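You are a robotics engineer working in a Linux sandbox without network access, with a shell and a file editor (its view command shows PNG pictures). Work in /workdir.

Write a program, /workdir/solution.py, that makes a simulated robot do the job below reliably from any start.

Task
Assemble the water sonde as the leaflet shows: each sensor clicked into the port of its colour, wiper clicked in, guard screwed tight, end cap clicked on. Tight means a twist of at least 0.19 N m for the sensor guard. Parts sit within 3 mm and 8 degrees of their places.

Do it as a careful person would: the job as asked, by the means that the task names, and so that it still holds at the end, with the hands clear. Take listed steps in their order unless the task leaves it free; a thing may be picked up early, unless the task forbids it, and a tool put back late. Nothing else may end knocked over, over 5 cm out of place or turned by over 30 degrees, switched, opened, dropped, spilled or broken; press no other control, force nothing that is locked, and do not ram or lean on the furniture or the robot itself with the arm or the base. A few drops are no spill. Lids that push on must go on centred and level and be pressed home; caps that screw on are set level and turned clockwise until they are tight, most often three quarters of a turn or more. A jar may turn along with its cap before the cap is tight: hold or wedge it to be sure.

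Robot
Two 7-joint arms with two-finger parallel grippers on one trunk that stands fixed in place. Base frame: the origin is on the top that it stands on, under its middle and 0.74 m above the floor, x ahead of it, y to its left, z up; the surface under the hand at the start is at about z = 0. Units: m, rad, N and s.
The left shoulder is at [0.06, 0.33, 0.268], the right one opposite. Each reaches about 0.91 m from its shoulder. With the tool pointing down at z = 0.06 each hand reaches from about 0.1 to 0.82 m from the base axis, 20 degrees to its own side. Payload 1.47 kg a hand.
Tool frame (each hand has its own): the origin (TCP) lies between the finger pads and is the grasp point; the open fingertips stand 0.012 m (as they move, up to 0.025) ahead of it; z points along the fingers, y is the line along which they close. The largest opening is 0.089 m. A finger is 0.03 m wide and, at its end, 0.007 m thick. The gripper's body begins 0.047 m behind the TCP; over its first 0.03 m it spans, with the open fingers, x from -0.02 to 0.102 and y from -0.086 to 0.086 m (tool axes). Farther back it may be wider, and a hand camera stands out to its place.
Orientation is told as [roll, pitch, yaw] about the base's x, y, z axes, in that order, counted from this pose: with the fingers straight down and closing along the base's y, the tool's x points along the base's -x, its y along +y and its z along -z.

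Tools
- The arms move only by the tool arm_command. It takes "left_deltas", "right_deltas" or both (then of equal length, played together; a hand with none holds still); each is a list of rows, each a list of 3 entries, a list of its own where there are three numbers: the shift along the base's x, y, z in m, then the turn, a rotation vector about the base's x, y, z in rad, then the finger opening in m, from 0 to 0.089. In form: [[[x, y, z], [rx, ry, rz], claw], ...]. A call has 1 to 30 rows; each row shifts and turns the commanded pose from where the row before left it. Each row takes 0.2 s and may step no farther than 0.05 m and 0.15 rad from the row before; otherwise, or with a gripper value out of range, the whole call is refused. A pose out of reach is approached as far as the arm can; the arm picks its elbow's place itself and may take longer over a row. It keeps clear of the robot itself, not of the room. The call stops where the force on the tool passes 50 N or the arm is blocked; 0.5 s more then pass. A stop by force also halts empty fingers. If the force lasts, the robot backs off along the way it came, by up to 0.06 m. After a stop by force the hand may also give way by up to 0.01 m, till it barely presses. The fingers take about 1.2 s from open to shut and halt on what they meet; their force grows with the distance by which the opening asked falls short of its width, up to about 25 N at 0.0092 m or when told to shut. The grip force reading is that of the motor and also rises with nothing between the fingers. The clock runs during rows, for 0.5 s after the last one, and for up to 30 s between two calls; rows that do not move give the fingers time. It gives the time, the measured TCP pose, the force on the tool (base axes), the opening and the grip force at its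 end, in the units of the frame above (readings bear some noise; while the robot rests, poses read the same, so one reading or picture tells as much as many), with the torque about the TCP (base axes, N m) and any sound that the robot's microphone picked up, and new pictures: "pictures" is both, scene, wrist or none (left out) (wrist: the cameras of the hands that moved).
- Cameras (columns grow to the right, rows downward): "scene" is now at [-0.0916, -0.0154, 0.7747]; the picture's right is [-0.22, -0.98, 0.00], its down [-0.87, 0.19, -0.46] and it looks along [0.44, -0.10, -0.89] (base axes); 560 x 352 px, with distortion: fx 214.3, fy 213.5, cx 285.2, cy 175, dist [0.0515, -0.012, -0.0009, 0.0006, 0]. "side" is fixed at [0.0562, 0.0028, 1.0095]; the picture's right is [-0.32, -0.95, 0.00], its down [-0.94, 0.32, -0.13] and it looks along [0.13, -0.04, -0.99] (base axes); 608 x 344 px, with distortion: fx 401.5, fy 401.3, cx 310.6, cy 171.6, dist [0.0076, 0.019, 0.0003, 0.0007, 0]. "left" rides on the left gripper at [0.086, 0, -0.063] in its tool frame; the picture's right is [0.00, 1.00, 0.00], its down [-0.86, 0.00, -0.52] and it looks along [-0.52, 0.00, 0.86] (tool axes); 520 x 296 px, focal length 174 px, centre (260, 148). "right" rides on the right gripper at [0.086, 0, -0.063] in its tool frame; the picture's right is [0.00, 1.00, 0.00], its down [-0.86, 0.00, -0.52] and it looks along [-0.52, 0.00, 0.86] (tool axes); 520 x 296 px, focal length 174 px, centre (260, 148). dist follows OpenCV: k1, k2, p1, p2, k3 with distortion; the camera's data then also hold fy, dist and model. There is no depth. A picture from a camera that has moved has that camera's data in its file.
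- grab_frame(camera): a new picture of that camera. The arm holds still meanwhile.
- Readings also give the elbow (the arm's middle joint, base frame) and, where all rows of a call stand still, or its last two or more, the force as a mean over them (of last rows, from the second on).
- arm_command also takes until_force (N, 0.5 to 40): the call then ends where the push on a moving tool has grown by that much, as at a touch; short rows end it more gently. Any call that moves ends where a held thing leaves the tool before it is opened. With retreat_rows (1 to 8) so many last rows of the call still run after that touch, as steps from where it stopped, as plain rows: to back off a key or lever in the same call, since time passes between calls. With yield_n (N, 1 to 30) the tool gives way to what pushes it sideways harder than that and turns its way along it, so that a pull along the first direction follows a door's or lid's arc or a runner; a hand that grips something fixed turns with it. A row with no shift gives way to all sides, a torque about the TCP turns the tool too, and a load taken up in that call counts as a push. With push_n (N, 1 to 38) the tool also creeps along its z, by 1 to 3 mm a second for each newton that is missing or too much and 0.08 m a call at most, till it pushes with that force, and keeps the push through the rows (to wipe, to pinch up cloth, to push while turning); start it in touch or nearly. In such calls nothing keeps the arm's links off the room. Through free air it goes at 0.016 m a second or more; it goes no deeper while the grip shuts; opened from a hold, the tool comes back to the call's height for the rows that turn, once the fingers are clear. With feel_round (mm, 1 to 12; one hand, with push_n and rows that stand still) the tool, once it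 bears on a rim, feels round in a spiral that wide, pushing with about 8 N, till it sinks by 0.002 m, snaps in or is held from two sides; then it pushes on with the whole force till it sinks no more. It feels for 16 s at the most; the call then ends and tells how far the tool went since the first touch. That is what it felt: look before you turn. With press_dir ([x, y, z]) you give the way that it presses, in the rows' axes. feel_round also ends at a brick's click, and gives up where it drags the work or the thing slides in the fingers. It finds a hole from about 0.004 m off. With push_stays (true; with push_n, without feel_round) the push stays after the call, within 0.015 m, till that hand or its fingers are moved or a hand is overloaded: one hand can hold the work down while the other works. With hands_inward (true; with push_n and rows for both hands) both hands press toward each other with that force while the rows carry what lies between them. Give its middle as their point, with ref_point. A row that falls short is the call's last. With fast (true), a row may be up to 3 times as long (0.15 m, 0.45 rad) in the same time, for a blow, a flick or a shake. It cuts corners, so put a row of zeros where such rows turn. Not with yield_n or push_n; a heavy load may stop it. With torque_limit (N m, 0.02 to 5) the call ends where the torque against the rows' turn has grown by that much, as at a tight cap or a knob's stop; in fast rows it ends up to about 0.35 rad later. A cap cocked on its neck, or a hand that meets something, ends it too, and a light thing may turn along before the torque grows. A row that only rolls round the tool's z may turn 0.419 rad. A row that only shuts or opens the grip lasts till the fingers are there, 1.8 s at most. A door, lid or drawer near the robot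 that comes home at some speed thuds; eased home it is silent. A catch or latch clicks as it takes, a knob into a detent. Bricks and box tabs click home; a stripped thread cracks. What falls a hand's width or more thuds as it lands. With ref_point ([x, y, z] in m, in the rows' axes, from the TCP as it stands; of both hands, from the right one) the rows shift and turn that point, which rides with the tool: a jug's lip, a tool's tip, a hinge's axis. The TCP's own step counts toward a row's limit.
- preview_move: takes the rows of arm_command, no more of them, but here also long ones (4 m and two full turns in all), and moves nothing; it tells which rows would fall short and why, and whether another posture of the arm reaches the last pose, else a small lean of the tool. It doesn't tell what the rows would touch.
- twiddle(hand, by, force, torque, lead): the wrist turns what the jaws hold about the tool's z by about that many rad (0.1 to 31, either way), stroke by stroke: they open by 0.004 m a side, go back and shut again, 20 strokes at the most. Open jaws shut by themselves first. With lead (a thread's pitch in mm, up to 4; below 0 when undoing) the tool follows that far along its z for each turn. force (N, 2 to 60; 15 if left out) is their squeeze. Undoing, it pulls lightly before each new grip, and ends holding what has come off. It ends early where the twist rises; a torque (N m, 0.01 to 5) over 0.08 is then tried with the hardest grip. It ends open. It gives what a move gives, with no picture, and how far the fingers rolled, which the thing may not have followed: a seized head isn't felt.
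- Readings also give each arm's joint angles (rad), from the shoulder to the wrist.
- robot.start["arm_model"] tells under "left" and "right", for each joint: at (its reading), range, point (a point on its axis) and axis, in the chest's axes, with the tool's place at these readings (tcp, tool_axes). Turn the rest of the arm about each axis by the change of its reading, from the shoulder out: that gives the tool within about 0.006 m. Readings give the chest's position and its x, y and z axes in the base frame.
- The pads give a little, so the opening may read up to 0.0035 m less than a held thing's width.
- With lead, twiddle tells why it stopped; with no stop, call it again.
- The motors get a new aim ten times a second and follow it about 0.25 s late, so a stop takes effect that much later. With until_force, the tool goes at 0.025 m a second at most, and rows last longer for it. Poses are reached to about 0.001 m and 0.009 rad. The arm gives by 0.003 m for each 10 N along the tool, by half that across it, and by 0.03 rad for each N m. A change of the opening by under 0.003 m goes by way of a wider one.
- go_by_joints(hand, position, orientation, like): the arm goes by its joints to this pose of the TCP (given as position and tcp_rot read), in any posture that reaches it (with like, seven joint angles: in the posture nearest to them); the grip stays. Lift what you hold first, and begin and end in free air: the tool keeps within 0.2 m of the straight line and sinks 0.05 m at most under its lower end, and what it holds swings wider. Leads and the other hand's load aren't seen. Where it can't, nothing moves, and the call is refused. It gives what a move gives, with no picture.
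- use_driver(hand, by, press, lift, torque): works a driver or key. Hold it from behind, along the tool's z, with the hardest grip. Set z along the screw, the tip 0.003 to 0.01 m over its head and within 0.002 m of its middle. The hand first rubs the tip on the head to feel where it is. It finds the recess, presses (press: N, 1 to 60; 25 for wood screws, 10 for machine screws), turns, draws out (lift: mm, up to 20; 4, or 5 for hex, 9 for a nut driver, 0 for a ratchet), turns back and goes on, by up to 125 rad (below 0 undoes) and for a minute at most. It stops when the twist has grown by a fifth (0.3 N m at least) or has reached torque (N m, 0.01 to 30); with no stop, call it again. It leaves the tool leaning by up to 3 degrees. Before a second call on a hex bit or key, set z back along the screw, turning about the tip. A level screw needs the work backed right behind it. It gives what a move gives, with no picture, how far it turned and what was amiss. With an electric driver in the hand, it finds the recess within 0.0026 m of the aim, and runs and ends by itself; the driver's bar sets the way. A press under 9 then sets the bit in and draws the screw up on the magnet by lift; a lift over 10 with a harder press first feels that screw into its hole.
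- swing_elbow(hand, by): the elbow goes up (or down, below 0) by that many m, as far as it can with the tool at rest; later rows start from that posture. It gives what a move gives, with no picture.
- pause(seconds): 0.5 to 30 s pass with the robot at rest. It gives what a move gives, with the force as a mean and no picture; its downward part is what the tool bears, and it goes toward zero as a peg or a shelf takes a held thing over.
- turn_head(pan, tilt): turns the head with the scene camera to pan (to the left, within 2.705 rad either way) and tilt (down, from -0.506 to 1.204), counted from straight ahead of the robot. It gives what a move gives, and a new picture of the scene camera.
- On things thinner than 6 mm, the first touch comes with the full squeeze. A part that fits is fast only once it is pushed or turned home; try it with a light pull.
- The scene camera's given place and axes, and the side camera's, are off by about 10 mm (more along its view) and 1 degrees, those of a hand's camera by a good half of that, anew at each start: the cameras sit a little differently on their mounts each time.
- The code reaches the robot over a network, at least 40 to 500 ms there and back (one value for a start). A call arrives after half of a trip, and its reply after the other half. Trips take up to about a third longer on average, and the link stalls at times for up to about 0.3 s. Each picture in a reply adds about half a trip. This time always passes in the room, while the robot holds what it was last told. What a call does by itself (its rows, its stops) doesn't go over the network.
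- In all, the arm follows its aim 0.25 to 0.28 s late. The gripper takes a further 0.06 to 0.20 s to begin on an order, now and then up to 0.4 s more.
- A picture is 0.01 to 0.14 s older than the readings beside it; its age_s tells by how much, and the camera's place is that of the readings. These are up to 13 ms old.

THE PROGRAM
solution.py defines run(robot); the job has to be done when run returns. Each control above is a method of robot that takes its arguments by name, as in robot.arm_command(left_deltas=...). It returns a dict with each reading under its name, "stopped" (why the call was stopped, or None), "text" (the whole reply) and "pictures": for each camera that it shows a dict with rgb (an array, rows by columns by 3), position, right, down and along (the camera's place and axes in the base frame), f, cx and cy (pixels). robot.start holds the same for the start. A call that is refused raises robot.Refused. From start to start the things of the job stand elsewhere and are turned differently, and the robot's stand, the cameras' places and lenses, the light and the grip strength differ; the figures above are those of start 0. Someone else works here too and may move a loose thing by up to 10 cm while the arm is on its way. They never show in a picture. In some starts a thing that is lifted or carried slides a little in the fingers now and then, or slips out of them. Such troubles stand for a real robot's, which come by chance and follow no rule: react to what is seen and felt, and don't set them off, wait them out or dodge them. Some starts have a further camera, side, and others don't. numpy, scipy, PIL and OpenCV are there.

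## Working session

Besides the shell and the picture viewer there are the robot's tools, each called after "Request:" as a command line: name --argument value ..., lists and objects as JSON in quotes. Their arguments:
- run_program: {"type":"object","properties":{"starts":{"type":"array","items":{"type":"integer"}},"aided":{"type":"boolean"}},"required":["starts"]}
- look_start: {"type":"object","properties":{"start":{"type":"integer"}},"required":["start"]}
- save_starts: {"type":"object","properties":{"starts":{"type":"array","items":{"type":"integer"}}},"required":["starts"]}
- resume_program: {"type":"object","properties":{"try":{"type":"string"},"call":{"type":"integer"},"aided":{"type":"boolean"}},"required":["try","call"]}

Start 0 reads:
t: 0.0
left_position: [0.3718, 0.1228, 0.3879]
left_tcp_rot: [0.0, 0.0, 0.0]
left_force: [-0.5, -0.2, 0.6]
left_moment: [0.02, 0.03, -0.02]
left_opening: 0.0888
left_grip_force: 0.1
left_joint angles: [0.89, -0.342, -0.239, 1.915, -0.08, 1.56, -2.475]
left_elbow: [0.0372, 0.3762, 0.5615]
right_position: [0.4029, -0.2279, 0.3261]
right_tcp_rot: [0.0, 0.0, 0.0]
right_force: [-0.2, -0.1, 0.5]
right_moment: [-0.01, 0.02, 0.03]
right_opening: 0.0889
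right_grip_force: 0.0
right_joint angles: [1.342, -0.646, -0.768, 2.138, -0.433, 1.506, -2.426]
right_elbow: [0.0621, -0.4809, 0.5258]
chest position: [-0.0, -0.0001, 0.268]
chest axes: [[1.0, 0.0004, 0.0], [-0.0004, 1.0, 0.0], [0.0, 0.0, 1.0]]
head pan, tilt: [-0.22, 1.098]
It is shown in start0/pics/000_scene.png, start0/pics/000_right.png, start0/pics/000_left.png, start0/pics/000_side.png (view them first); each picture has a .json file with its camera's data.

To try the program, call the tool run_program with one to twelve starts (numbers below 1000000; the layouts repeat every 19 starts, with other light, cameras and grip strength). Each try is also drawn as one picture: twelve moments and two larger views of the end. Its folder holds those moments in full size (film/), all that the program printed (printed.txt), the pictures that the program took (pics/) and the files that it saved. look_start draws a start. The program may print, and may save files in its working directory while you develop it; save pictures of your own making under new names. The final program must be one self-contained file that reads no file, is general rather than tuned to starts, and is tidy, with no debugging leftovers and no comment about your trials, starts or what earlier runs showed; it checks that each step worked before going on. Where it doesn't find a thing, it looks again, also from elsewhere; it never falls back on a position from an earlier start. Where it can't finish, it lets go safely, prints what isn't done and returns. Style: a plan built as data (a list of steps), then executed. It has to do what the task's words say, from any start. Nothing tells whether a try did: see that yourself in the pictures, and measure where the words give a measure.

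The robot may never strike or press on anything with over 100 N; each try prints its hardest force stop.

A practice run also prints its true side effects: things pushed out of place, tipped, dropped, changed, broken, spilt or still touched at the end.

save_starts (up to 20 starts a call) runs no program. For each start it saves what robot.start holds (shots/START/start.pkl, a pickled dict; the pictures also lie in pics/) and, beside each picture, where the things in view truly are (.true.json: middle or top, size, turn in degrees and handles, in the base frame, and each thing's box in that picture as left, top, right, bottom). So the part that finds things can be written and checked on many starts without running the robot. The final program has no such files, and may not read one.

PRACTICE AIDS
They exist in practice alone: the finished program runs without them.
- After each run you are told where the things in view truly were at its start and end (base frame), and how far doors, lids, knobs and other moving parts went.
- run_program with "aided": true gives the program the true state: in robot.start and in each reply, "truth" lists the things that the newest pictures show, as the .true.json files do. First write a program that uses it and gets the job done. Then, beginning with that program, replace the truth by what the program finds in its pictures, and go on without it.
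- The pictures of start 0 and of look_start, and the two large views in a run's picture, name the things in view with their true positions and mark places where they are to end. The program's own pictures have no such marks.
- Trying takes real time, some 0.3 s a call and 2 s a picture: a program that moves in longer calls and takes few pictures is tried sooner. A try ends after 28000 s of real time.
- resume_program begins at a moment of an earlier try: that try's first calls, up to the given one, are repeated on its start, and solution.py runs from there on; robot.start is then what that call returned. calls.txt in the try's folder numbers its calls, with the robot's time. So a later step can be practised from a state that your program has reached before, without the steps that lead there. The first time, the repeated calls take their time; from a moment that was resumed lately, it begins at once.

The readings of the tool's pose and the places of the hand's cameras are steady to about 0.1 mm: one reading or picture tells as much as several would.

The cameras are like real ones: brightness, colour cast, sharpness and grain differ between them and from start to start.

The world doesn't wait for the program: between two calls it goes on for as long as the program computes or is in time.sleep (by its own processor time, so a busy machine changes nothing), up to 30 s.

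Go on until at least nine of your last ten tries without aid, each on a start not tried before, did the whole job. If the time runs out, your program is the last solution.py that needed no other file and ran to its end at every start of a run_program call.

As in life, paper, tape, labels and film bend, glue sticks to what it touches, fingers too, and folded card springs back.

```bash
cd /workdir; ls -laR . | head -50; for f in start0/pics/*.json; do echo $f; cat $f; echo; done; nproc; free -g; python3 -V
```

```text
.:
total 16
drwxr-xr-x  4 agent agent 4096 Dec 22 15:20 .
drwxr-xr-x 22 root  root  4096 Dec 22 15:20 ..
drwxr-xr-x  2 agent agent 4096 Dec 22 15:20 pics
drwxr-xr-x  3 agent agent 4096 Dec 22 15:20 start0

./pics:
total 8
drwxr-xr-x 2 agent agent 4096 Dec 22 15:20 .
drwxr-xr-x 4 agent agent 4096 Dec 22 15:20 ..

./start0:
total 12
drwxr-xr-x 3 agent agent 4096 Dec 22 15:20 .
drwxr-xr-x 4 agent agent 4096 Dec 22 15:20 ..
drwxr-xr-x 2 agent agent 4096 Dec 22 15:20 pics

./start0/pics:
total 916
drwxr-xr-x 2 agent agent   4096 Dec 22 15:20 .
drwxr-xr-x 3 agent agent   4096 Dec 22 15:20 ..
-rw-r--r-- 1 agent agent    195 Jan  1  1970 000_left.json
-rw-r--r-- 1 agent agent 207546 Jan  1  1970 000_left.png
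-rw-r--r-- 1 agent agent    195 Jan  1  1970 000_right.json
-rw-r--r-- 1 agent agent 183078 Jan  1  1970 000_right.png
-rw-r--r-- 1 agent agent    277 Jan  1  1970 000_scene.json
-rw-r--r-- 1 agent agent 254139 Jan  1  1970 000_scene.png
-rw-r--r-- 1 agent agent    274 Jan  1  1970 000_side.json
-rw-r--r-- 1 agent agent 260292 Jan  1  1970 000_side.png
start0/pics/000_left.json
{"position": [0.2857, 0.1224, 0.4513], "right": [-0.0018, 1.0, 0.0012], "down": [0.8561, 0.0009, 0.5168], "along": [0.5168, 0.0021, -0.8561], "f": 173.7, "cx": 260.0, "cy": 148.0, "age_s": 0.045}
start0/pics/000_right.json
{"position": [0.3168, -0.229, 0.3894], "right": [-0.0014, 1.0, 0.0006], "down": [0.8556, 0.0008, 0.5175], "along": [0.5175, 0.0012, -0.8556], "f": 173.7, "cx": 260.0, "cy": 148.0, "age_s": 0.036}
start0/pics/000_scene.json
{"position": [-0.0916, -0.0154, 0.7747], "right": [-0.2182, -0.9759, 0.0], "down": [-0.8691, 0.1943, -0.455], "along": [0.444, -0.0993, -0.8905], "f": 214.3, "cx": 285.2, "cy": 175.0, "fy": 213.5, "dist": [0.0515, -0.012, -0.0009, 0.0006, 0], "model": "radial", "age_s": 0.046}
start0/pics/000_side.json
{"position": [0.0562, 0.0028, 1.0095], "right": [-0.3243, -0.946, 0.0], "down": [-0.9375, 0.3214, -0.1333], "along": [0.1261, -0.0432, -0.9911], "f": 401.5, "cx": 310.6, "cy": 171.6, "fy": 401.3, "dist": [0.0076, 0.019, 0.0003, 0.0007, 0], "model": "radial", "age_s": 0.039}
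2
               total        used        free      shared  buff/cache   available
Mem:               3           0           3           0           0           3
Swap:              0           0           0
Python 3.13.15
```

View /workdir/start0/pics/000_scene.png

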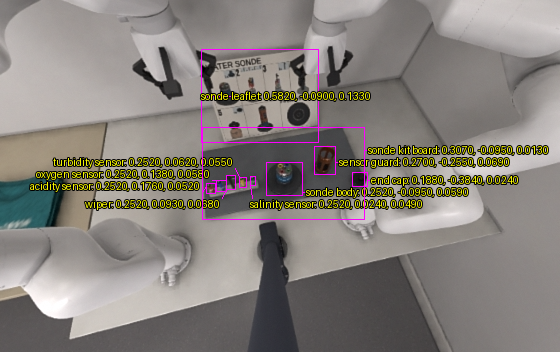

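View /workdir/start0/pics/000_right.png

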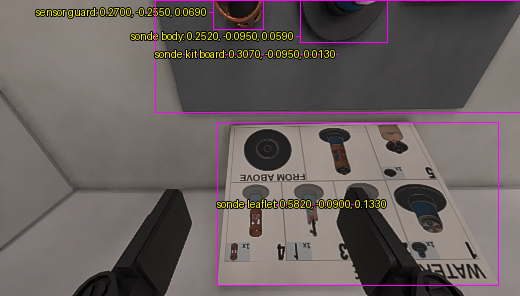

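View /workdir/start0/pics/000_left.png

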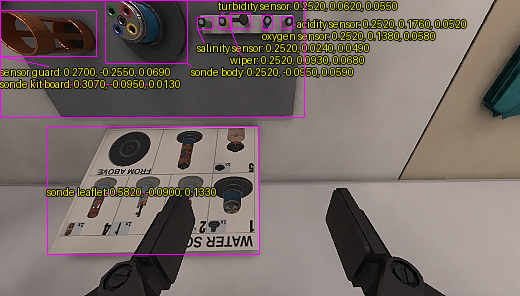

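View /workdir/start0/pics/000_side.png

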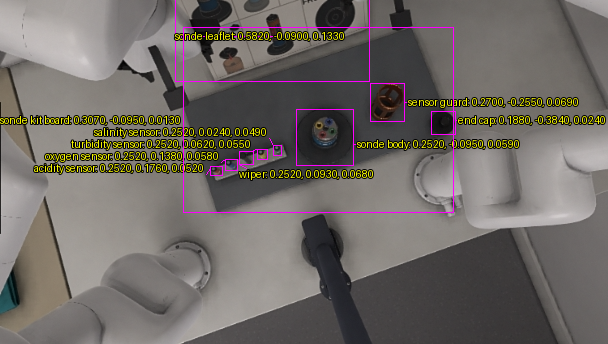

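Request:
save_starts --starts '[0,1,2,3,4,5,6,7,8,9,10,11,12,13,14,15,16,17,18]'

```text
shots/0: start.pkl, pics/000_scene.true.json, pics/000_right.true.json, pics/000_left.true.json, pics/000_side.true.json
shots/1: start.pkl, pics/000_scene.true.json, pics/000_right.true.json, pics/000_left.true.json, pics/000_side.true.json
shots/2: start.pkl, pics/000_scene.true.json, pics/000_right.true.json, pics/000_left.true.json, pics/000_side.true.json
shots/3: start.pkl, pics/000_scene.true.json, pics/000_right.true.json, pics/000_left.true.json, pics/000_side.true.json
shots/4: start.pkl, pics/000_scene.true.json, pics/000_right.true.json, pics/000_left.true.json, pics/000_side.true.json
shots/5: start.pkl, pics/000_scene.true.json, pics/000_right.true.json, pics/000_left.true.json, pics/000_side.true.json
shots/6: start.pkl, pics/000_scene.true.json, pics/000_right.true.json, pics/000_left.true.json, pics/000_side.true.json
shots/7: start.pkl, pics/000_scene.true.json, pics/000_right.true.json, pics/000_left.true.json, pics/000_side.true.json
shots/8: start.pkl, pics/000_scene.true.json, pics/000_right.true.json, pics/000_left.true.json, pics/000_side.true.json
shots/9: start.pkl, pics/000_scene.true.json, pics/000_right.true.json, pics/000_left.true.json, pics/000_side.true.json
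shots/10: start.pkl, pics/000_scene.true.json, pics/000_right.true.json, pics/000_left.true.json, pics/000_side.true.json
shots/11: start.pkl, pics/000_scene.true.json, pics/000_right.true.json, pics/000_left.true.json, pics/000_side.true.json
shots/12: start.pkl, pics/000_scene.true.json, pics/000_right.true.json, pics/000_left.true.json, pics/000_side.true.json
shots/13: start.pkl, pics/000_scene.true.json, pics/000_right.true.json, pics/000_left.true.json, pics/000_side.true.json
shots/14: start.pkl, pics/000_scene.true.json, pics/000_right.true.json, pics/000_left.true.json, pics/000_side.true.json
shots/15: start.pkl, pics/000_scene.true.json, pics/000_right.true.json, pics/000_left.true.json, pics/000_side.true.json
shots/16: start.pkl, pics/000_scene.true.json, pics/000_right.true.json, pics/000_left.true.json, pics/000_side.true.json
shots/17: start.pkl, pics/000_scene.true.json, pics/000_right.true.json, pics/000_left.true.json, pics/000_side.true.json
shots/18: start.pkl, pics/000_scene.true.json, pics/000_right.true.json, pics/000_left.true.json, pics/000_side.true.json
```

```bash
cd /workdir; ls shots/0/pics; cat shots/0/pics/000_scene.true.json; echo; python3 -c "
import pickle
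s=pickle.load(open('shots/0/start.pkl','rb'))
for k,v in s.items():
    if k=='pictures':
        for c,p in v.items(): print(c,{a:(b if a!='rgb' else b.shape) for a,b in p.items()})
    else: print(k,v)
"
```

```text
000_left.json
000_left.png
000_left.true.json
000_right.json
000_right.png
000_right.true.json
000_scene.json
000_scene.png
000_scene.true.json
000_side.json
000_side.png
000_side.true.json
{"time_s": 0.0, "things": [{"name": "oxygen sensor", "centre": [0.252, 0.138, 0.058], "size": [0.014, 0.014, 0.085], "yaw": -90.0, "tilt": 0, "foot_top_z": [0.015, 0.1], "box": [216, 180, 226, 191]}, {"name": "turbidity sensor", "centre": [0.252, 0.062, 0.055], "size": [0.014, 0.014, 0.079], "yaw": -90.0, "tilt": 0, "foot_top_z": [0.015, 0.094], "box": [239, 177, 246, 187]}, {"name": "acidity sensor", "centre": [0.252, 0.176, 0.052], "size": [0.014, 0.014, 0.073], "yaw": -90.0, "tilt": 0, "foot_top_z": [0.015, 0.088], "box": [206, 183, 215, 193]}, {"name": "salinity sensor", "centre": [0.252, 0.024, 0.049], "size": [0.014, 0.014, 0.067], "yaw": -90.0, "tilt": 0, "foot_top_z": [0.015, 0.082], "box": [250, 176, 255, 185]}, {"name": "wiper", "centre": [0.252, 0.093, 0.068], "size": [0.03, 0.015, 0.106], "yaw": -90.0, "tilt": 0, "foot_top_z": [0.015, 0.121], "box": [226, 175, 235, 189]}, {"name": "sensor guard", "centre": [0.27, -0.255, 0.069], "size": [0.059, 0.059, 0.118], "yaw": 87.0, "tilt": 0, "foot_top_z": [0.01, 0.128], "box": [314, 146, 335, 174]}, {"name": "end cap", "centre": [0.188, -0.384, 0.024], "size": [0.059, 0.059, 0.028], "yaw": -56.0, "tilt": 0, "foot_top_z": [0.01, 0.039], "box": [352, 172, 367, 186]}, {"name": "sonde leaflet", "centre": [0.582, -0.09, 0.133], "size": [0.42, 0.193, 0.265], "yaw": -89.0, "tilt": 0, "foot_top_z": [0.0, 0.265], "box": [201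, 49, 318, 142]}, {"name": "sonde body", "centre": [0.252, -0.095, 0.059], "size": [0.14, 0.14, 0.098], "yaw": -90.0, "tilt": 0, "foot_top_z": [0.01, 0.108], "box": [266, 162, 302, 195]}, {"name": "sonde kit board", "centre": [0.307, -0.095, 0.013], "size": [0.62, 0.29, 0.026], "yaw": -90.0, "tilt": 0, "foot_top_z": [0.0, 0.026], "box": [202, 127, 364, 219]}]}
stopped None
text t: 0.0
left_position: [0.3718, 0.1228, 0.3879]
left_tcp_rot: [0.0, 0.0, 0.0]
left_force: [-0.5, -0.2, 0.6]
left_moment: [0.02, 0.03, -0.02]
left_opening: 0.0888
left_grip_force: 0.1
left_joint angles: [0.89, -0.342, -0.239, 1.915, -0.08, 1.56, -2.475]
left_elbow: [0.0372, 0.3762, 0.5615]
right_position: [0.4029, -0.2279, 0.3261]
right_tcp_rot: [0.0, 0.0, 0.0]
right_force: [-0.2, -0.1, 0.5]
right_moment: [-0.01, 0.02, 0.03]
right_opening: 0.0889
right_grip_force: 0.0
right_joint angles: [1.342, -0.646, -0.768, 2.138, -0.433, 1.506, -2.426]
right_elbow: [0.0621, -0.4809, 0.5258]
chest position: [-0.0, -0.0001, 0.268]
chest axes: [[1.0, 0.0004, 0.0], [-0.0004, 1.0, 0.0], [0.0, 0.0, 1.0]]
head pan, tilt: [-0.22, 1.098]
t 0.0
left_position [0.3718, 0.1228, 0.3879]
left_tcp_rot [0.0, 0.0, 0.0]
left_force [-0.5, -0.2, 0.6]
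left_moment [0.02, 0.03, -0.02]
left_opening 0.0888
left_grip_force 0.1
left_joint angles [0.89, -0.342, -0.239, 1.915, -0.08, 1.56, -2.475]
left_elbow [0.0372, 0.3762, 0.5615]
right_position [0.4029, -0.2279, 0.3261]
right_tcp_rot [0.0, 0.0, 0.0]
right_force [-0.2, -0.1, 0.5]
right_moment [-0.01, 0.02, 0.03]
right_opening 0.0889
right_grip_force 0.0
right_joint angles [1.342, -0.646, -0.768, 2.138, -0.433, 1.506, -2.426]
right_elbow [0.0621, -0.4809, 0.5258]
chest position [-0.0, -0.0001, 0.268]
chest axes [[1.0, 0.0004, 0.0], [-0.0004, 1.0, 0.0], [0.0, 0.0, 1.0]]
head pan, tilt [-0.22, 1.098]
scene {'position': array([-0.0916, -0.0154,  0.7747]), 'right': array([-0.2182, -0.9759,  0.    ]), 'down': array([-0.8691,  0.1943, -0.455 ]), 'along': array([ 0.444 , -0.0993, -0.8905]), 'f': 214.3, 'cx': 285.2, 'cy': 175.0, 'fy': 213.5, 'dist': array([ 0.0515, -0.012 , -0.0009,  0.0006,  0.    ]), 'model': 'radial', 'age_s': 0.046, 'rgb': (352, 560, 3)}
right {'position': array([ 0.3168, -0.229 ,  0.3894]), 'right': array([-1.4e-03,  1.0e+00,  6.0e-04]), 'down': array([8.556e-01, 8.000e-04, 5.175e-01]), 'along': array([ 0.5175,  0.0012, -0.8556]), 'f': 173.7, 'cx': 260.0, 'cy': 148.0, 'age_s': 0.036, 'rgb': (296, 520, 3)}
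left {'position': array([0.2857, 0.1224, 0.4513]), 'right': array([-0.0018,  1.    ,  0.0012]), 'down': array([0.8561, 0.0009, 0.5168]), 'along': array([ 0.5168,  0.0021, -0.8561]), 'f': 173.7, 'cx': 260.0, 'cy': 148.0, 'age_s': 0.045, 'rgb': (296, 520, 3)}
side {'position': array([0.0562, 0.0028, 1.0095]), 'right': array([-0.3243, -0.946 ,  0.    ]), 'down': array([-0.9375,  0.3214, -0.1333]), 'along': array([ 0.1261, -0.0432, -0.9911]), 'f': 401.5, 'cx': 310.6, 'cy': 171.6, 'fy': 401.3, 'dist': array([0.0076, 0.019 , 0.0003, 0.0007, 0.    ]), 'model': 'radial', 'age_s': 0.039, 'rgb': (344, 608, 3)}
arm_model {'left': {'at': [0.89099, -0.34139, -0.23946, 1.9141, -0.07976, 1.55998, -2.4754], 'range': [[-3.05433, 3.05433], [-2.02458, 2.05949], [-3.05433, 3.05433], [-0.05236, 3.15905], [-3.05433, 3.05433], [-1.65806, 3.10669], [-3.05433, 3.05433]], 'point': [[0.06, 0.33, 0.0], [0.06, 0.33, 0.0], [-0.0017, 0.4063, 0.2761], [0.0382, 0.3767, 0.2932], [0.3121, 0.1695, 0.3667], [0.3121, 0.1695, 0.3667], [0.3719, 0.1226, 0.2697]], 'axis': [[0.0, 0.0, -1.0], [0.7777, 0.6287, 0.0], [0.2104, -0.2603, -0.9423], [0.615, 0.7846, -0.0794], [-0.7865, 0.6175, 0.0109], [0.6176, 0.7865, 0.0002], [-0.0001, -0.0003, 1.0]], 'slides': [False, False, False, False, False, False, False], 'tcp': [0.3719, 0.1227, 0.1199], 'tool_axes': [[-1.0, -0.0005, -0.0001], [-0.0005, 1.0, 0.0002], [0.0001, 0.0003, -1.0]]}, 'right': {'at': [1.34303, -0.64507, -0.76812, 2.1382, -0.43249, 1.5057, -2.42618], 'range': [[-3.05433, 3.05433], [-2.02458, 2.05949], [-3.05433, 3.05433], [-0.05236, 3.15905], [-3.05433, 3.05433], [-1.65806, 3.10669], [-3.05433, 3.05433]], 'point': [[0.06, -0.33, 0.0], [0.06, -0.33, 0.0], [0.0202, -0.5016, 0.2342], [0.0626, -0.4805, 0.2569], [0.3453, -0.2777, 0.3049], [0.3453, -0.2777, 0.3049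], [0.4027, -0.2279, 0.2079]], 'axis': [[0.0, 0.0, 1.0], [-0.9742, 0.2258, 0.0], [-0.1358, -0.5857, 0.7991], [-0.5753, 0.7032, 0.4177], [0.7532, 0.6546, -0.0648], [-0.656, 0.7547, -0.0005], [0.0006, -0.0002, -1.0]], 'slides': [False, False, False, False, False, False, False], 'tcp': [0.4028, -0.2279, 0.0581], 'tool_axes': [[-1.0, -0.0001, -0.0006], [-0.0001, 1.0, -0.0002], [0.0006, -0.0002, -1.0]]}}
```

```bash
cd /workdir; python3 -c "
import json,pickle
for i in range(19):
    s=pickle.load(open(f'shots/{i}/start.pkl','rb'))
    t=json.load(open(f'shots/{i}/pics/000_scene.true.json'))
    print(i,list(s['pictures']),s['left_position'],s['right_position'],s['head pan, tilt'] if 'head pan, tilt' in s else '')
    print(t if i==1 else '')
"; pip list 2>/dev/null
```

```text
0 ['scene', 'right', 'left', 'side'] [0.3718, 0.1228, 0.3879] [0.4029, -0.2279, 0.3261] [-0.22, 1.098]

1 ['scene', 'right', 'left', 'side'] [0.316, 0.4208, 0.3972] [0.4607, 0.0458, 0.3433] [0.227, 1.105]
{'time_s': 0.0, 'things': [{'name': 'oxygen sensor', 'centre': [0.302, 0.288, 0.058], 'size': [0.014, 0.014, 0.085], 'yaw': -90.0, 'tilt': 0, 'foot_top_z': [0.015, 0.1], 'box': [224, 134, 234, 150]}, {'name': 'turbidity sensor', 'centre': [0.302, 0.212, 0.055], 'size': [0.014, 0.014, 0.079], 'yaw': -90.0, 'tilt': 0, 'foot_top_z': [0.015, 0.094], 'box': [249, 140, 256, 155]}, {'name': 'acidity sensor', 'centre': [0.302, 0.326, 0.052], 'size': [0.014, 0.014, 0.073], 'yaw': -90.0, 'tilt': 0, 'foot_top_z': [0.015, 0.088], 'box': [214, 134, 223, 148]}, {'name': 'salinity sensor', 'centre': [0.302, 0.174, 0.049], 'size': [0.014, 0.014, 0.067], 'yaw': -90.0, 'tilt': 0, 'foot_top_z': [0.015, 0.082], 'box': [262, 144, 268, 158]}, {'name': 'wiper', 'centre': [0.302, 0.243, 0.068], 'size': [0.03, 0.015, 0.106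], 'yaw': -90.0, 'tilt': 0, 'foot_top_z': [0.015, 0.121], 'box': [236, 132, 246, 153]}, {'name': 'sensor guard', 'centre': [0.257, -0.113, 0.069], 'size': [0.059, 0.059, 0.118], 'yaw': 91.0, 'tilt': 0, 'foot_top_z': [0.01, 0.128], 'box': [343, 161, 373, 197]}, {'name': 'end cap', 'centre': [0.4, -0.126, 0.024], 'size': [0.059, 0.059, 0.028], 'yaw': -51.0, 'tilt': 0, 'foot_top_z': [0.01, 0.039], 'box': [353, 141, 372, 157]}, {'name': 'sonde leaflet', 'centre': [0.632, 0.044, 0.133], 'size': [0.42, 0.193, 0.265], 'yaw': -91.0, 'tilt': 0, 'foot_top_z': [0.0, 0.265], 'box': [261, -1, 411, 121]}, {'name': 'sonde body', 'centre': [0.302, 0.055, 0.059], 'size': [0.14, 0.14, 0.098], 'yaw': -90.0, 'tilt': 0, 'foot_top_z': [0.01, 0.108], 'box': [280, 142, 324, 184]}, {'name': 'sonde kit board', 'centre': [0.357, 0.055, 0.013], 'size': [0.62, 0.29, 0.026], 'yaw': -90.0, 'tilt': 0, 'foot_top_z': [0.0, 0.026], 'box': [210, 101, 403, 212]}]}
2 ['scene', 'right', 'left', 'side'] [0.3438, 0.3097, 0.3887] [0.4616, -0.0295, 0.3715] [-0.328, 1.196]

3 ['scene', 'right', 'left', 'side'] [0.3385, 0.197, 0.3803] [0.3845, -0.076, 0.3763] [0.04, 1.159]

4 ['scene', 'right', 'left', 'side'] [0.3321, 0.4675, 0.3642] [0.4617, 0.0318, 0.3133] [-0.007, 1.154]

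5 ['scene', 'right', 'left', 'side'] [0.3403, 0.3137, 0.371] [0.5149, -0.0522, 0.36] [-0.066, 1.091]

6 ['scene', 'right', 'left', 'side'] [0.4114, 0.4019, 0.3044] [0.4621, -0.0243, 0.3011] [0.206, 1.133]

7 ['scene', 'right', 'left', 'side'] [0.3455, 0.4113, 0.3495] [0.4628, -0.0086, 0.3477] [0.065, 1.094]

8 ['scene', 'right', 'left', 'side'] [0.3335, 0.3209, 0.3491] [0.3897, 0.0394, 0.3194] [0.34, 1.061]

9 ['scene', 'right', 'left', 'side'] [0.3965, 0.4819, 0.3712] [0.4624, 0.0121, 0.2905] [0.101, 1.073]

10 ['scene', 'right', 'left', 'side'] [0.3727, 0.1207, 0.3263] [0.3562, -0.1627, 0.3905] [-0.49, 0.883]

11 ['scene', 'right', 'left', 'side'] [0.3721, 0.1216, 0.2972] [0.3511, -0.174, 0.3802] [-0.269, 1.058]

12 ['scene', 'right', 'left', 'side'] [0.3813, 0.3741, 0.3301] [0.4624, 0.0197, 0.3419] [0.033, 1.044]

13 ['scene', 'right', 'left', 'side'] [0.3513, 0.3012, 0.3872] [0.4629, -0.0049, 0.3069] [0.031, 1.026]

14 ['scene', 'right', 'left', 'side'] [0.3909, 0.2474, 0.3238] [0.3847, -0.0725, 0.3185] [-0.251, 1.045]

15 ['scene', 'right', 'left', 'side'] [0.44, 0.3583, 0.303] [0.463, -0.0008, 0.3137] [0.138, 1.091]

16 ['scene', 'right', 'left', 'side'] [0.3681, 0.5092, 0.3972] [0.5056, 0.0163, 0.299] [-0.211, 0.976]

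17 ['scene', 'right', 'left', 'side'] [0.431, 0.4511, 0.3158] [0.3866, 0.0623, 0.2912] [0.093, 1.1]

18 ['scene', 'right', 'left', 'side'] [0.3358, 0.3867, 0.3522] [0.4629, 0.0033, 0.361] [0.342, 1.138]
```

```bash
cd /workdir; python3 -c "
import json,pickle,glob
import numpy as np
from PIL import Image
for i in range(19):
    th={}
    for f in glob.glob(f'shots/{i}/pics/*.true.json'):
        for t in json.load(open(f))['things']: th[t['name']]=t
    print(i)
    for n,t in sorted(th.items()): print('   ',n,t['centre'],t['size'],t['yaw'],t['tilt'],t['foot_top_z'])
ims=[pickle.load(open(f'shots/{i}/start.pkl','rb'))['pictures'] for i in range(19)]
for i,p in enumerate(ims): print(i,[(c,p[c]['rgb'].shape,p[c]['f']) for c in p], p['side']['position'],p['scene']['position'])
"
```

```text
0
    acidity sensor [0.252, 0.176, 0.052] [0.014, 0.014, 0.073] -90.0 0 [0.015, 0.088]
    end cap [0.188, -0.384, 0.024] [0.059, 0.059, 0.028] -56.0 0 [0.01, 0.039]
    oxygen sensor [0.252, 0.138, 0.058] [0.014, 0.014, 0.085] -90.0 0 [0.015, 0.1]
    salinity sensor [0.252, 0.024, 0.049] [0.014, 0.014, 0.067] -90.0 0 [0.015, 0.082]
    sensor guard [0.27, -0.255, 0.069] [0.059, 0.059, 0.118] 87.0 0 [0.01, 0.128]
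    sonde body [0.252, -0.095, 0.059] [0.14, 0.14, 0.098] -90.0 0 [0.01, 0.108]
    sonde kit board [0.307, -0.095, 0.013] [0.62, 0.29, 0.026] -90.0 0 [0.0, 0.026]
    sonde leaflet [0.582, -0.09, 0.133] [0.42, 0.193, 0.265] -89.0 0 [0.0, 0.265]
    turbidity sensor [0.252, 0.062, 0.055] [0.014, 0.014, 0.079] -90.0 0 [0.015, 0.094]
    wiper [0.252, 0.093, 0.068] [0.03, 0.015, 0.106] -90.0 0 [0.015, 0.121]
1
    acidity sensor [0.302, 0.326, 0.052] [0.014, 0.014, 0.073] -90.0 0 [0.015, 0.088]
    end cap [0.4, -0.126, 0.024] [0.059, 0.059, 0.028] -51.0 0 [0.01, 0.039]
    oxygen sensor [0.302, 0.288, 0.058] [0.014, 0.014, 0.085] -90.0 0 [0.015, 0.1]
    salinity sensor [0.302, 0.174, 0.049] [0.014, 0.014, 0.067] -90.0 0 [0.015, 0.082]
    sensor guard [0.257, -0.113, 0.069] [0.059, 0.059, 0.118] 91.0 0 [0.01, 0.128]
    sonde body [0.302, 0.055, 0.059] [0.14, 0.14, 0.098] -90.0 0 [0.01, 0.108]
    sonde kit board [0.357, 0.055, 0.013] [0.62, 0.29, 0.026] -90.0 0 [0.0, 0.026]
    sonde leaflet [0.632, 0.044, 0.133] [0.42, 0.193, 0.265] -91.0 0 [0.0, 0.265]
    turbidity sensor [0.302, 0.212, 0.055] [0.014, 0.014, 0.079] -90.0 0 [0.015, 0.094]
    wiper [0.302, 0.243, 0.068] [0.03, 0.015, 0.106] -90.0 0 [0.015, 0.121]
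2
    acidity sensor [0.302, 0.276, 0.052] [0.014, 0.014, 0.073] -90.0 0 [0.015, 0.088]
    end cap [0.259, -0.273, 0.024] [0.059, 0.059, 0.028] 121.0 0 [0.01, 0.039]
    oxygen sensor [0.302, 0.238, 0.058] [0.014, 0.014, 0.085] -90.0 0 [0.015, 0.1]
    salinity sensor [0.302, 0.124, 0.049] [0.014, 0.014, 0.067] -90.0 0 [0.015, 0.082]
    sensor guard [0.332, -0.123, 0.069] [0.059, 0.059, 0.118] 36.0 0 [0.01, 0.128]
    sonde body [0.302, 0.005, 0.059] [0.14, 0.14, 0.098] -90.0 0 [0.01, 0.108]
    sonde kit board [0.357, 0.005, 0.013] [0.62, 0.29, 0.026] -90.0 0 [0.0, 0.026]
    sonde leaflet [0.627, 0.005, 0.133] [0.42, 0.193, 0.265] -90.0 0 [0.0, 0.265]
    turbidity sensor [0.302, 0.162, 0.055] [0.014, 0.014, 0.079] -90.0 0 [0.015, 0.094]
    wiper [0.302, 0.193, 0.068] [0.03, 0.015, 0.106] -90.0 0 [0.015, 0.121]
3
    acidity sensor [0.302, 0.226, 0.052] [0.014, 0.014, 0.073] -90.0 0 [0.015, 0.088]
    end cap [0.397, -0.228, 0.024] [0.059, 0.059, 0.028] 113.0 0 [0.01, 0.039]
    oxygen sensor [0.302, 0.188, 0.058] [0.014, 0.014, 0.085] -90.0 0 [0.015, 0.1]
    salinity sensor [0.302, 0.074, 0.049] [0.014, 0.014, 0.067] -90.0 0 [0.015, 0.082]
    sensor guard [0.137, -0.183, 0.029] [0.059, 0.059, 0.118] 85.0 90 [-0.006, 0.064]
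    sonde body [0.302, -0.045, 0.059] [0.14, 0.14, 0.098] -90.0 0 [0.01, 0.108]
    sonde kit board [0.357, -0.045, 0.013] [0.62, 0.29, 0.026] -90.0 0 [0.0, 0.026]
    sonde leaflet [0.628, -0.042, 0.133] [0.42, 0.193, 0.265] -92.0 0 [0.0, 0.265]
    turbidity sensor [0.302, 0.112, 0.055] [0.014, 0.014, 0.079] -90.0 0 [0.015, 0.094]
    wiper [0.302, 0.143, 0.068] [0.03, 0.015, 0.106] -90.0 0 [0.015, 0.121]
4
    acidity sensor [0.252, 0.326, 0.052] [0.014, 0.014, 0.073] -90.0 0 [0.015, 0.088]
    end cap [0.242, -0.268, 0.021] [0.059, 0.059, 0.028] -111.0 18 [-0.004, 0.046]
    oxygen sensor [0.252, 0.288, 0.058] [0.014, 0.014, 0.085] -90.0 0 [0.015, 0.1]
    salinity sensor [0.252, 0.174, 0.049] [0.014, 0.014, 0.067] -90.0 0 [0.015, 0.082]
    sensor guard [0.186, 0.171, 0.069] [0.059, 0.059, 0.118] -2.0 0 [0.01, 0.128]
    sonde body [0.252, 0.055, 0.059] [0.14, 0.14, 0.098] -90.0 0 [0.01, 0.108]
    sonde kit board [0.307, 0.055, 0.013] [0.62, 0.29, 0.026] -90.0 0 [0.0, 0.026]
    sonde leaflet [0.576, 0.036, 0.133] [0.42, 0.193, 0.265] -91.0 0 [0.0, 0.265]
    turbidity sensor [0.252, 0.212, 0.055] [0.014, 0.014, 0.079] -90.0 0 [0.015, 0.094]
    wiper [0.252, 0.243, 0.068] [0.03, 0.015, 0.106] -90.0 0 [0.015, 0.121]
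5
    acidity sensor [0.252, 0.276, 0.052] [0.014, 0.014, 0.073] -90.0 0 [0.015, 0.088]
    end cap [0.272, -0.283, 0.024] [0.059, 0.059, 0.028] 33.0 0 [0.01, 0.039]
    oxygen sensor [0.252, 0.238, 0.058] [0.014, 0.014, 0.085] -90.0 0 [0.015, 0.1]
    salinity sensor [0.252, 0.124, 0.049] [0.014, 0.014, 0.067] -90.0 0 [0.015, 0.082]
    sensor guard [0.274, -0.127, 0.069] [0.059, 0.059, 0.118] 149.0 0 [0.01, 0.128]
    sonde body [0.252, 0.005, 0.059] [0.14, 0.14, 0.098] -90.0 0 [0.01, 0.108]
    sonde kit board [0.307, 0.005, 0.013] [0.62, 0.29, 0.026] -90.0 0 [0.0, 0.026]
    sonde leaflet [0.577, 0.01, 0.133] [0.42, 0.193, 0.265] -89.0 0 [0.0, 0.265]
    turbidity sensor [0.252, 0.162, 0.055] [0.014, 0.014, 0.079] -90.0 0 [0.015, 0.094]
    wiper [0.252, 0.193, 0.068] [0.03, 0.015, 0.106] -90.0 0 [0.015, 0.121]
6
    acidity sensor [0.302, 0.276, 0.052] [0.014, 0.014, 0.073] -90.0 0 [0.015, 0.088]
    end cap [0.36, -0.166, 0.024] [0.059, 0.059, 0.028] -96.0 0 [0.01, 0.039]
    oxygen sensor [0.302, 0.238, 0.058] [0.014, 0.014, 0.085] -90.0 0 [0.015, 0.1]
    salinity sensor [0.302, 0.124, 0.049] [0.014, 0.014, 0.067] -90.0 0 [0.015, 0.082]
    sensor guard [0.225, -0.138, 0.069] [0.059, 0.059, 0.118] 50.0 0 [0.01, 0.128]
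    sonde body [0.302, 0.005, 0.059] [0.14, 0.14, 0.098] -90.0 0 [0.01, 0.108]
    sonde kit board [0.357, 0.005, 0.013] [0.62, 0.29, 0.026] -90.0 0 [0.0, 0.026]
    sonde leaflet [0.632, 0.018, 0.133] [0.42, 0.193, 0.265] -90.0 0 [0.0, 0.265]
    turbidity sensor [0.302, 0.162, 0.055] [0.014, 0.014, 0.079] -90.0 0 [0.015, 0.094]
    wiper [0.302, 0.193, 0.068] [0.03, 0.015, 0.106] -90.0 0 [0.015, 0.121]
7
    acidity sensor [0.252, 0.276, 0.052] [0.014, 0.014, 0.073] -90.0 0 [0.015, 0.088]
    end cap [0.169, -0.233, 0.024] [0.059, 0.059, 0.028] -41.0 0 [0.01, 0.039]
    oxygen sensor [0.252, 0.238, 0.058] [0.014, 0.014, 0.085] -90.0 0 [0.015, 0.1]
    salinity sensor [0.252, 0.124, 0.049] [0.014, 0.014, 0.067] -90.0 0 [0.015, 0.082]
    sensor guard [0.339, -0.275, 0.069] [0.059, 0.059, 0.118] -78.0 0 [0.01, 0.128]
    sonde body [0.252, 0.005, 0.059] [0.14, 0.14, 0.098] -90.0 0 [0.01, 0.108]
    sonde kit board [0.307, 0.005, 0.013] [0.62, 0.29, 0.026] -90.0 0 [0.0, 0.026]
    sonde leaflet [0.577, 0.005, 0.133] [0.42, 0.193, 0.265] -90.0 0 [0.0, 0.265]
    turbidity sensor [0.252, 0.162, 0.055] [0.014, 0.014, 0.079] -90.0 0 [0.015, 0.094]
    wiper [0.252, 0.193, 0.068] [0.03, 0.015, 0.106] -90.0 0 [0.015, 0.121]
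8
    acidity sensor [0.302, 0.326, 0.052] [0.014, 0.014, 0.073] -90.0 0 [0.015, 0.088]
    end cap [0.398, -0.121, 0.024] [0.059, 0.059, 0.028] 166.0 0 [0.01, 0.039]
    oxygen sensor [0.302, 0.288, 0.058] [0.014, 0.014, 0.085] -90.0 0 [0.015, 0.1]
    salinity sensor [0.302, 0.174, 0.049] [0.014, 0.014, 0.067] -90.0 0 [0.015, 0.082]
    sensor guard [0.219, 0.212, 0.069] [0.059, 0.059, 0.118] 139.0 0 [0.01, 0.128]
    sonde body [0.302, 0.055, 0.059] [0.14, 0.14, 0.098] -90.0 0 [0.01, 0.108]
    sonde kit board [0.357, 0.055, 0.013] [0.62, 0.29, 0.026] -90.0 0 [0.0, 0.026]
    sonde leaflet [0.627, 0.055, 0.133] [0.42, 0.193, 0.265] -90.0 0 [0.0, 0.265]
    turbidity sensor [0.302, 0.212, 0.055] [0.014, 0.014, 0.079] -90.0 0 [0.015, 0.094]
    wiper [0.302, 0.243, 0.068] [0.03, 0.015, 0.106] -90.0 0 [0.015, 0.121]
9
    acidity sensor [0.302, 0.326, 0.052] [0.014, 0.014, 0.073] -90.0 0 [0.015, 0.088]
    end cap [0.204, -0.193, 0.022] [0.059, 0.059, 0.028] 55.0 21 [-0.006, 0.051]
    oxygen sensor [0.302, 0.288, 0.058] [0.014, 0.014, 0.085] -90.0 0 [0.015, 0.1]
    salinity sensor [0.302, 0.174, 0.049] [0.014, 0.014, 0.067] -90.0 0 [0.015, 0.082]
    sensor guard [0.333, -0.097, 0.069] [0.059, 0.059, 0.118] 126.0 0 [0.01, 0.128]
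    sonde body [0.302, 0.055, 0.059] [0.14, 0.14, 0.098] -90.0 0 [0.01, 0.108]
    sonde kit board [0.357, 0.055, 0.013] [0.62, 0.29, 0.026] -90.0 0 [0.0, 0.026]
    sonde leaflet [0.626, 0.026, 0.133] [0.42, 0.193, 0.265] -91.0 0 [0.0, 0.265]
    turbidity sensor [0.302, 0.212, 0.055] [0.014, 0.014, 0.079] -90.0 0 [0.015, 0.094]
    wiper [0.302, 0.243, 0.068] [0.03, 0.015, 0.106] -90.0 0 [0.015, 0.121]
10
    acidity sensor [0.302, 0.176, 0.052] [0.014, 0.014, 0.073] -90.0 0 [0.015, 0.088]
    collection tube [0.484, -0.27, 0.755] [0.016, 0.016, 0.07] -90.0 0 [0.72, 0.79]
    end cap [0.339, -0.323, 0.024] [0.059, 0.059, 0.028] -172.0 0 [0.01, 0.039]
    oxygen sensor [0.302, 0.138, 0.058] [0.014, 0.014, 0.085] -90.0 0 [0.015, 0.1]
    salinity sensor [0.302, 0.024, 0.049] [0.014, 0.014, 0.067] -90.0 0 [0.015, 0.082]
    sensor guard [0.281, -0.496, 0.029] [0.059, 0.059, 0.118] 177.0 90 [-0.006, 0.064]
    sonde body [0.302, -0.095, 0.059] [0.14, 0.14, 0.098] -90.0 0 [0.01, 0.108]
    sonde kit board [0.357, -0.095, 0.013] [0.62, 0.29, 0.026] -90.0 0 [0.0, 0.026]
    sonde leaflet [0.627, -0.095, 0.133] [0.42, 0.193, 0.265] -90.0 0 [0.0, 0.265]
    turbidity sensor [0.302, 0.062, 0.055] [0.014, 0.014, 0.079] -90.0 0 [0.015, 0.094]
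    wiper [0.302, 0.093, 0.068] [0.03, 0.015, 0.106] -90.0 0 [0.015, 0.121]
11
    acidity sensor [0.252, 0.176, 0.052] [0.014, 0.014, 0.073] -90.0 0 [0.015, 0.088]
    collection tube [0.434, -0.27, 0.755] [0.016, 0.016, 0.07] -90.0 0 [0.72, 0.79]
    end cap [0.205, -0.416, 0.021] [0.059, 0.059, 0.028] 152.0 18 [-0.005, 0.048]
    oxygen sensor [0.252, 0.138, 0.058] [0.014, 0.014, 0.085] -90.0 0 [0.015, 0.1]
    salinity sensor [0.252, 0.024, 0.049] [0.014, 0.014, 0.067] -90.0 0 [0.015, 0.082]
    sensor guard [0.322, -0.291, 0.069] [0.059, 0.059, 0.118] -180.0 0 [0.01, 0.128]
    sonde body [0.252, -0.095, 0.059] [0.14, 0.14, 0.098] -90.0 0 [0.01, 0.108]
    sonde kit board [0.307, -0.095, 0.013] [0.62, 0.29, 0.026] -90.0 0 [0.0, 0.026]
    sonde leaflet [0.577, -0.095, 0.133] [0.42, 0.193, 0.265] -90.0 0 [0.0, 0.265]
    turbidity sensor [0.252, 0.062, 0.055] [0.014, 0.014, 0.079] -90.0 0 [0.015, 0.094]
    wiper [0.252, 0.093, 0.068] [0.03, 0.015, 0.106] -90.0 0 [0.015, 0.121]
12
    acidity sensor [0.302, 0.326, 0.052] [0.014, 0.014, 0.073] -90.0 0 [0.015, 0.088]
    end cap [0.305, -0.272, 0.02] [0.059, 0.059, 0.028] -52.0 15 [-0.005, 0.045]
    oxygen sensor [0.302, 0.288, 0.058] [0.014, 0.014, 0.085] -90.0 0 [0.015, 0.1]
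    salinity sensor [0.302, 0.174, 0.049] [0.014, 0.014, 0.067] -90.0 0 [0.015, 0.082]
    sensor guard [0.362, -0.153, 0.069] [0.059, 0.059, 0.118] 159.0 0 [0.01, 0.128]
    sonde body [0.302, 0.055, 0.059] [0.14, 0.14, 0.098] -90.0 0 [0.01, 0.108]
    sonde kit board [0.357, 0.055, 0.013] [0.62, 0.29, 0.026] -90.0 0 [0.0, 0.026]
    sonde leaflet [0.627, 0.055, 0.133] [0.42, 0.193, 0.265] -90.0 0 [0.0, 0.265]
    turbidity sensor [0.302, 0.212, 0.055] [0.014, 0.014, 0.079] -90.0 0 [0.015, 0.094]
    wiper [0.302, 0.243, 0.068] [0.03, 0.015, 0.106] -90.0 0 [0.015, 0.121]
13
    acidity sensor [0.302, 0.276, 0.052] [0.014, 0.014, 0.073] -90.0 0 [0.015, 0.088]
    end cap [0.337, -0.251, 0.024] [0.059, 0.059, 0.028] -21.0 0 [0.01, 0.039]
    oxygen sensor [0.302, 0.238, 0.058] [0.014, 0.014, 0.085] -90.0 0 [0.015, 0.1]
    salinity sensor [0.302, 0.124, 0.049] [0.014, 0.014, 0.067] -90.0 0 [0.015, 0.082]
    sensor guard [0.346, -0.137, 0.069] [0.059, 0.059, 0.118] -8.0 0 [0.01, 0.128]
    sonde body [0.302, 0.005, 0.059] [0.14, 0.14, 0.098] -90.0 0 [0.01, 0.108]
    sonde kit board [0.357, 0.005, 0.013] [0.62, 0.29, 0.026] -90.0 0 [0.0, 0.026]
    sonde leaflet [0.627, 0.005, 0.133] [0.42, 0.193, 0.265] -90.0 0 [0.0, 0.265]
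    turbidity sensor [0.302, 0.162, 0.055] [0.014, 0.014, 0.079] -90.0 0 [0.015, 0.094]
    wiper [0.302, 0.193, 0.068] [0.03, 0.015, 0.106] -90.0 0 [0.015, 0.121]
14
    acidity sensor [0.302, 0.226, 0.052] [0.014, 0.014, 0.073] -90.0 0 [0.015, 0.088]
    end cap [0.2, -0.236, 0.021] [0.059, 0.059, 0.028] -169.0 19 [-0.003, 0.046]
    oxygen sensor [0.302, 0.188, 0.058] [0.014, 0.014, 0.085] -90.0 0 [0.015, 0.1]
    salinity sensor [0.302, 0.074, 0.049] [0.014, 0.014, 0.067] -90.0 0 [0.015, 0.082]
    sensor guard [0.368, -0.315, 0.069] [0.059, 0.059, 0.118] 100.0 0 [0.01, 0.128]
    sonde body [0.302, -0.045, 0.059] [0.14, 0.14, 0.098] -90.0 0 [0.01, 0.108]
    sonde kit board [0.357, -0.045, 0.013] [0.62, 0.29, 0.026] -90.0 0 [0.0, 0.026]
    sonde leaflet [0.633, -0.032, 0.133] [0.42, 0.193, 0.265] -90.0 0 [0.0, 0.265]
    turbidity sensor [0.302, 0.112, 0.055] [0.014, 0.014, 0.079] -90.0 0 [0.015, 0.094]
    wiper [0.302, 0.143, 0.068] [0.03, 0.015, 0.106] -90.0 0 [0.015, 0.121]
15
    acidity sensor [0.302, 0.276, 0.052] [0.014, 0.014, 0.073] -90.0 0 [0.015, 0.088]
    end cap [0.267, -0.211, 0.024] [0.059, 0.059, 0.028] 120.0 0 [0.01, 0.039]
    oxygen sensor [0.302, 0.238, 0.058] [0.014, 0.014, 0.085] -90.0 0 [0.015, 0.1]
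    salinity sensor [0.302, 0.124, 0.049] [0.014, 0.014, 0.067] -90.0 0 [0.015, 0.082]
    sensor guard [0.393, -0.243, 0.069] [0.059, 0.059, 0.118] 137.0 0 [0.01, 0.128]
    sonde body [0.302, 0.005, 0.059] [0.14, 0.14, 0.098] -90.0 0 [0.01, 0.108]
    sonde kit board [0.357, 0.005, 0.013] [0.62, 0.29, 0.026] -90.0 0 [0.0, 0.026]
    sonde leaflet [0.627, 0.005, 0.133] [0.42, 0.193, 0.265] -90.0 0 [0.0, 0.265]
    turbidity sensor [0.302, 0.162, 0.055] [0.014, 0.014, 0.079] -90.0 0 [0.015, 0.094]
    wiper [0.302, 0.193, 0.068] [0.03, 0.015, 0.106] -90.0 0 [0.015, 0.121]
16
    acidity sensor [0.252, 0.326, 0.052] [0.014, 0.014, 0.073] -90.0 0 [0.015, 0.088]
    end cap [0.34, -0.092, 0.024] [0.059, 0.059, 0.028] -56.0 0 [0.01, 0.039]
    oxygen sensor [0.252, 0.288, 0.058] [0.014, 0.014, 0.085] -90.0 0 [0.015, 0.1]
    salinity sensor [0.252, 0.174, 0.049] [0.014, 0.014, 0.067] -90.0 0 [0.015, 0.082]
    sensor guard [0.293, -0.235, 0.069] [0.059, 0.059, 0.118] -78.0 0 [0.01, 0.128]
    sonde body [0.252, 0.055, 0.059] [0.14, 0.14, 0.098] -90.0 0 [0.01, 0.108]
    sonde kit board [0.307, 0.055, 0.013] [0.62, 0.29, 0.026] -90.0 0 [0.0, 0.026]
    sonde leaflet [0.577, 0.055, 0.133] [0.42, 0.193, 0.265] -90.0 0 [0.0, 0.265]
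    tube carrier [0.529, -0.06, 0.758] [0.172, 0.043, 0.076] -90.0 0 [0.72, 0.796]
    turbidity sensor [0.252, 0.212, 0.055] [0.014, 0.014, 0.079] -90.0 0 [0.015, 0.094]
    wiper [0.252, 0.243, 0.068] [0.03, 0.015, 0.106] -90.0 0 [0.015, 0.121]
17
    acidity sensor [0.252, 0.326, 0.052] [0.014, 0.014, 0.073] -90.0 0 [0.015, 0.088]
    end cap [0.21, -0.15, 0.024] [0.059, 0.059, 0.028] -103.0 0 [0.01, 0.039]
    oxygen sensor [0.252, 0.288, 0.058] [0.014, 0.014, 0.085] -90.0 0 [0.015, 0.1]
    salinity sensor [0.252, 0.174, 0.049] [0.014, 0.014, 0.067] -90.0 0 [0.015, 0.082]
    sensor guard [0.326, -0.074, 0.069] [0.059, 0.059, 0.118] -102.0 0 [0.01, 0.128]
    sonde body [0.252, 0.055, 0.059] [0.14, 0.14, 0.098] -90.0 0 [0.01, 0.108]
    sonde kit board [0.307, 0.055, 0.013] [0.62, 0.29, 0.026] -90.0 0 [0.0, 0.026]
    sonde leaflet [0.578, 0.08, 0.133] [0.42, 0.193, 0.265] -91.0 0 [0.0, 0.265]
    turbidity sensor [0.252, 0.212, 0.055] [0.014, 0.014, 0.079] -90.0 0 [0.015, 0.094]
    wiper [0.252, 0.243, 0.068] [0.03, 0.015, 0.106] -90.0 0 [0.015, 0.121]
18
    acidity sensor [0.302, 0.376, 0.052] [0.014, 0.014, 0.073] -90.0 0 [0.015, 0.088]
    end cap [0.218, -0.139, 0.024] [0.059, 0.059, 0.028] 160.0 0 [0.01, 0.039]
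    oxygen sensor [0.302, 0.338, 0.058] [0.014, 0.014, 0.085] -90.0 0 [0.015, 0.1]
    salinity sensor [0.302, 0.224, 0.049] [0.014, 0.014, 0.067] -90.0 0 [0.015, 0.082]
    sensor guard [0.39, -0.063, 0.069] [0.059, 0.059, 0.118] 135.0 0 [0.01, 0.128]
    sonde body [0.302, 0.105, 0.059] [0.14, 0.14, 0.098] -90.0 0 [0.01, 0.108]
    sonde kit board [0.357, 0.105, 0.013] [0.62, 0.29, 0.026] -90.0 0 [0.0, 0.026]
    sonde leaflet [0.631, 0.113, 0.133] [0.42, 0.193, 0.265] -91.0 0 [0.0, 0.265]
    turbidity sensor [0.302, 0.262, 0.055] [0.014, 0.014, 0.079] -90.0 0 [0.015, 0.094]
    wiper [0.302, 0.293, 0.068] [0.03, 0.015, 0.106] -90.0 0 [0.015, 0.121]
0 [('scene', (352, 560, 3), 214.3), ('right', (296, 520, 3), 173.7), ('left', (296, 520, 3), 173.7), ('side', (344, 608, 3), 401.5)] [0.0562 0.0028 1.0095] [-0.0916 -0.0154  0.7747]
1 [('scene', (352, 560, 3), 267.4), ('right', (296, 520, 3), 173.7), ('left', (296, 520, 3), 173.7), ('side', (344, 608, 3), 435.0)] [0.2625 0.0116 1.0175] [-0.0922  0.0156  0.7743]
2 [('scene', (352, 560, 3), 223.1), ('right', (296, 520, 3), 173.7), ('left', (296, 520, 3), 173.7), ('side', (344, 608, 3), 453.5)] [ 0.1311 -0.0536  1.0146] [-0.1015 -0.0199  0.7684]
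3 [('scene', (352, 560, 3), 235.0), ('right', (296, 520, 3), 173.7), ('left', (296, 520, 3), 173.7), ('side', (344, 608, 3), 409.5)] [-0.0025 -0.1087  0.9427] [-0.095   0.0027  0.7707]
4 [('scene', (352, 560, 3), 226.5), ('right', (296, 520, 3), 173.7), ('left', (296, 520, 3), 173.7), ('side', (344, 608, 3), 466.4)] [0.0148 0.1444 1.045 ] [-9.47e-02 -4.00e-04  7.71e-01]
5 [('scene', (352, 560, 3), 284.7), ('right', (296, 520, 3), 173.7), ('left', (296, 520, 3), 173.7), ('side', (344, 608, 3), 372.4)] [0.1516 0.0891 1.0235] [-0.0895 -0.0047  0.7753]
6 [('scene', (352, 560, 3), 252.7), ('right', (296, 520, 3), 173.7), ('left', (296, 520, 3), 173.7), ('side', (344, 608, 3), 432.3)] [ 0.041  -0.1078  0.9578] [-0.0942  0.0138  0.7725]
7 [('scene', (352, 560, 3), 257.2), ('right', (296, 520, 3), 173.7), ('left', (296, 520, 3), 173.7), ('side', (344, 608, 3), 370.1)] [-0.072  -0.0043  1.0175] [-0.0897  0.0046  0.7751]
8 [('scene', (352, 560, 3), 221.1), ('right', (296, 520, 3), 173.7), ('left', (296, 520, 3), 173.7), ('side', (344, 608, 3), 466.4)] [-0.0088  0.0422  0.9375] [-0.0911  0.0244  0.7775]
9 [('scene', (352, 560, 3), 279.1), ('right', (296, 520, 3), 173.7), ('left', (296, 520, 3), 173.7), ('side', (344, 608, 3), 399.9)] [0.2233 0.0433 1.0712] [-0.0883  0.0073  0.7766]
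10 [('scene', (352, 560, 3), 231.0), ('right', (296, 520, 3), 173.7), ('left', (296, 520, 3), 173.7), ('side', (344, 608, 3), 321.0)] [ 0.1714 -0.2509  1.0802] [-0.0841 -0.0405  0.7916]
11 [('scene', (352, 560, 3), 294.4), ('right', (296, 520, 3), 173.7), ('left', (296, 520, 3), 173.7), ('side', (344, 608, 3), 367.7)] [ 0.2091 -0.2043  1.0337] [-0.0892 -0.0194  0.7778]
12 [('scene', (352, 560, 3), 235.0), ('right', (296, 520, 3), 173.7), ('left', (296, 520, 3), 173.7), ('side', (344, 608, 3), 466.4)] [-0.0135 -0.0137  0.9791] [-0.0856  0.0025  0.7788]
13 [('scene', (352, 560, 3), 210.4), ('right', (296, 520, 3), 173.7), ('left', (296, 520, 3), 173.7), ('side', (344, 608, 3), 466.4)] [ 0.0797 -0.0378  0.9885] [-0.0842  0.0024  0.7801]
14 [('scene', (352, 560, 3), 240.0), ('right', (296, 520, 3), 173.7), ('left', (296, 520, 3), 173.7), ('side', (344, 608, 3), 351.4)] [-0.0392 -0.0722  0.9768] [-0.088  -0.0184  0.7786]
15 [('scene', (352, 560, 3), 207.8), ('right', (296, 520, 3), 173.7), ('left', (296, 520, 3), 173.7), ('side', (344, 608, 3), 342.5)] [0.1287 0.1102 1.0086] [-0.09    0.0097  0.7753]
16 [('scene', (352, 560, 3), 234.9), ('right', (296, 520, 3), 173.7), ('left', (296, 520, 3), 173.7), ('side', (344, 608, 3), 359.3)] [-0.0121 -0.1082  1.0234] [-0.0821 -0.0167  0.784 ]
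17 [('scene', (352, 560, 3), 241.1), ('right', (296, 520, 3), 173.7), ('left', (296, 520, 3), 173.7), ('side', (344, 608, 3), 443.8)] [-0.0845  0.0057  0.9772] [-0.0903  0.0064  0.7747]
18 [('scene', (352, 560, 3), 209.7), ('right', (296, 520, 3), 173.7), ('left', (296, 520, 3), 173.7), ('side', (344, 608, 3), 322.3)] [ 0.0146 -0.0328  0.976 ] [-0.0971  0.0224  0.7721]
```

```bash
cd /workdir; mkdir -p view; python3 -c "
import pickle
import numpy as np
from PIL import Image, ImageDraw
ims=[pickle.load(open(f'shots/{i}/start.pkl','rb'))['pictures'] for i in range(19)]
for k,rng in enumerate([range(0,9),range(9,19)]):
    W=Image.new('RGB',(560*3,352*((len(rng)+2)//3)))
    for j,i in enumerate(rng):
        im=Image.fromarray(ims[i]['scene']['rgb']); ImageDraw.Draw(im).text((5,5),str(i),fill=(255,0,0))
        W.paste(im,(560*(j%3),352*(j//3)))
    W.save(f'view/scenes{k}.png')
"
```

```text
(no output)
```

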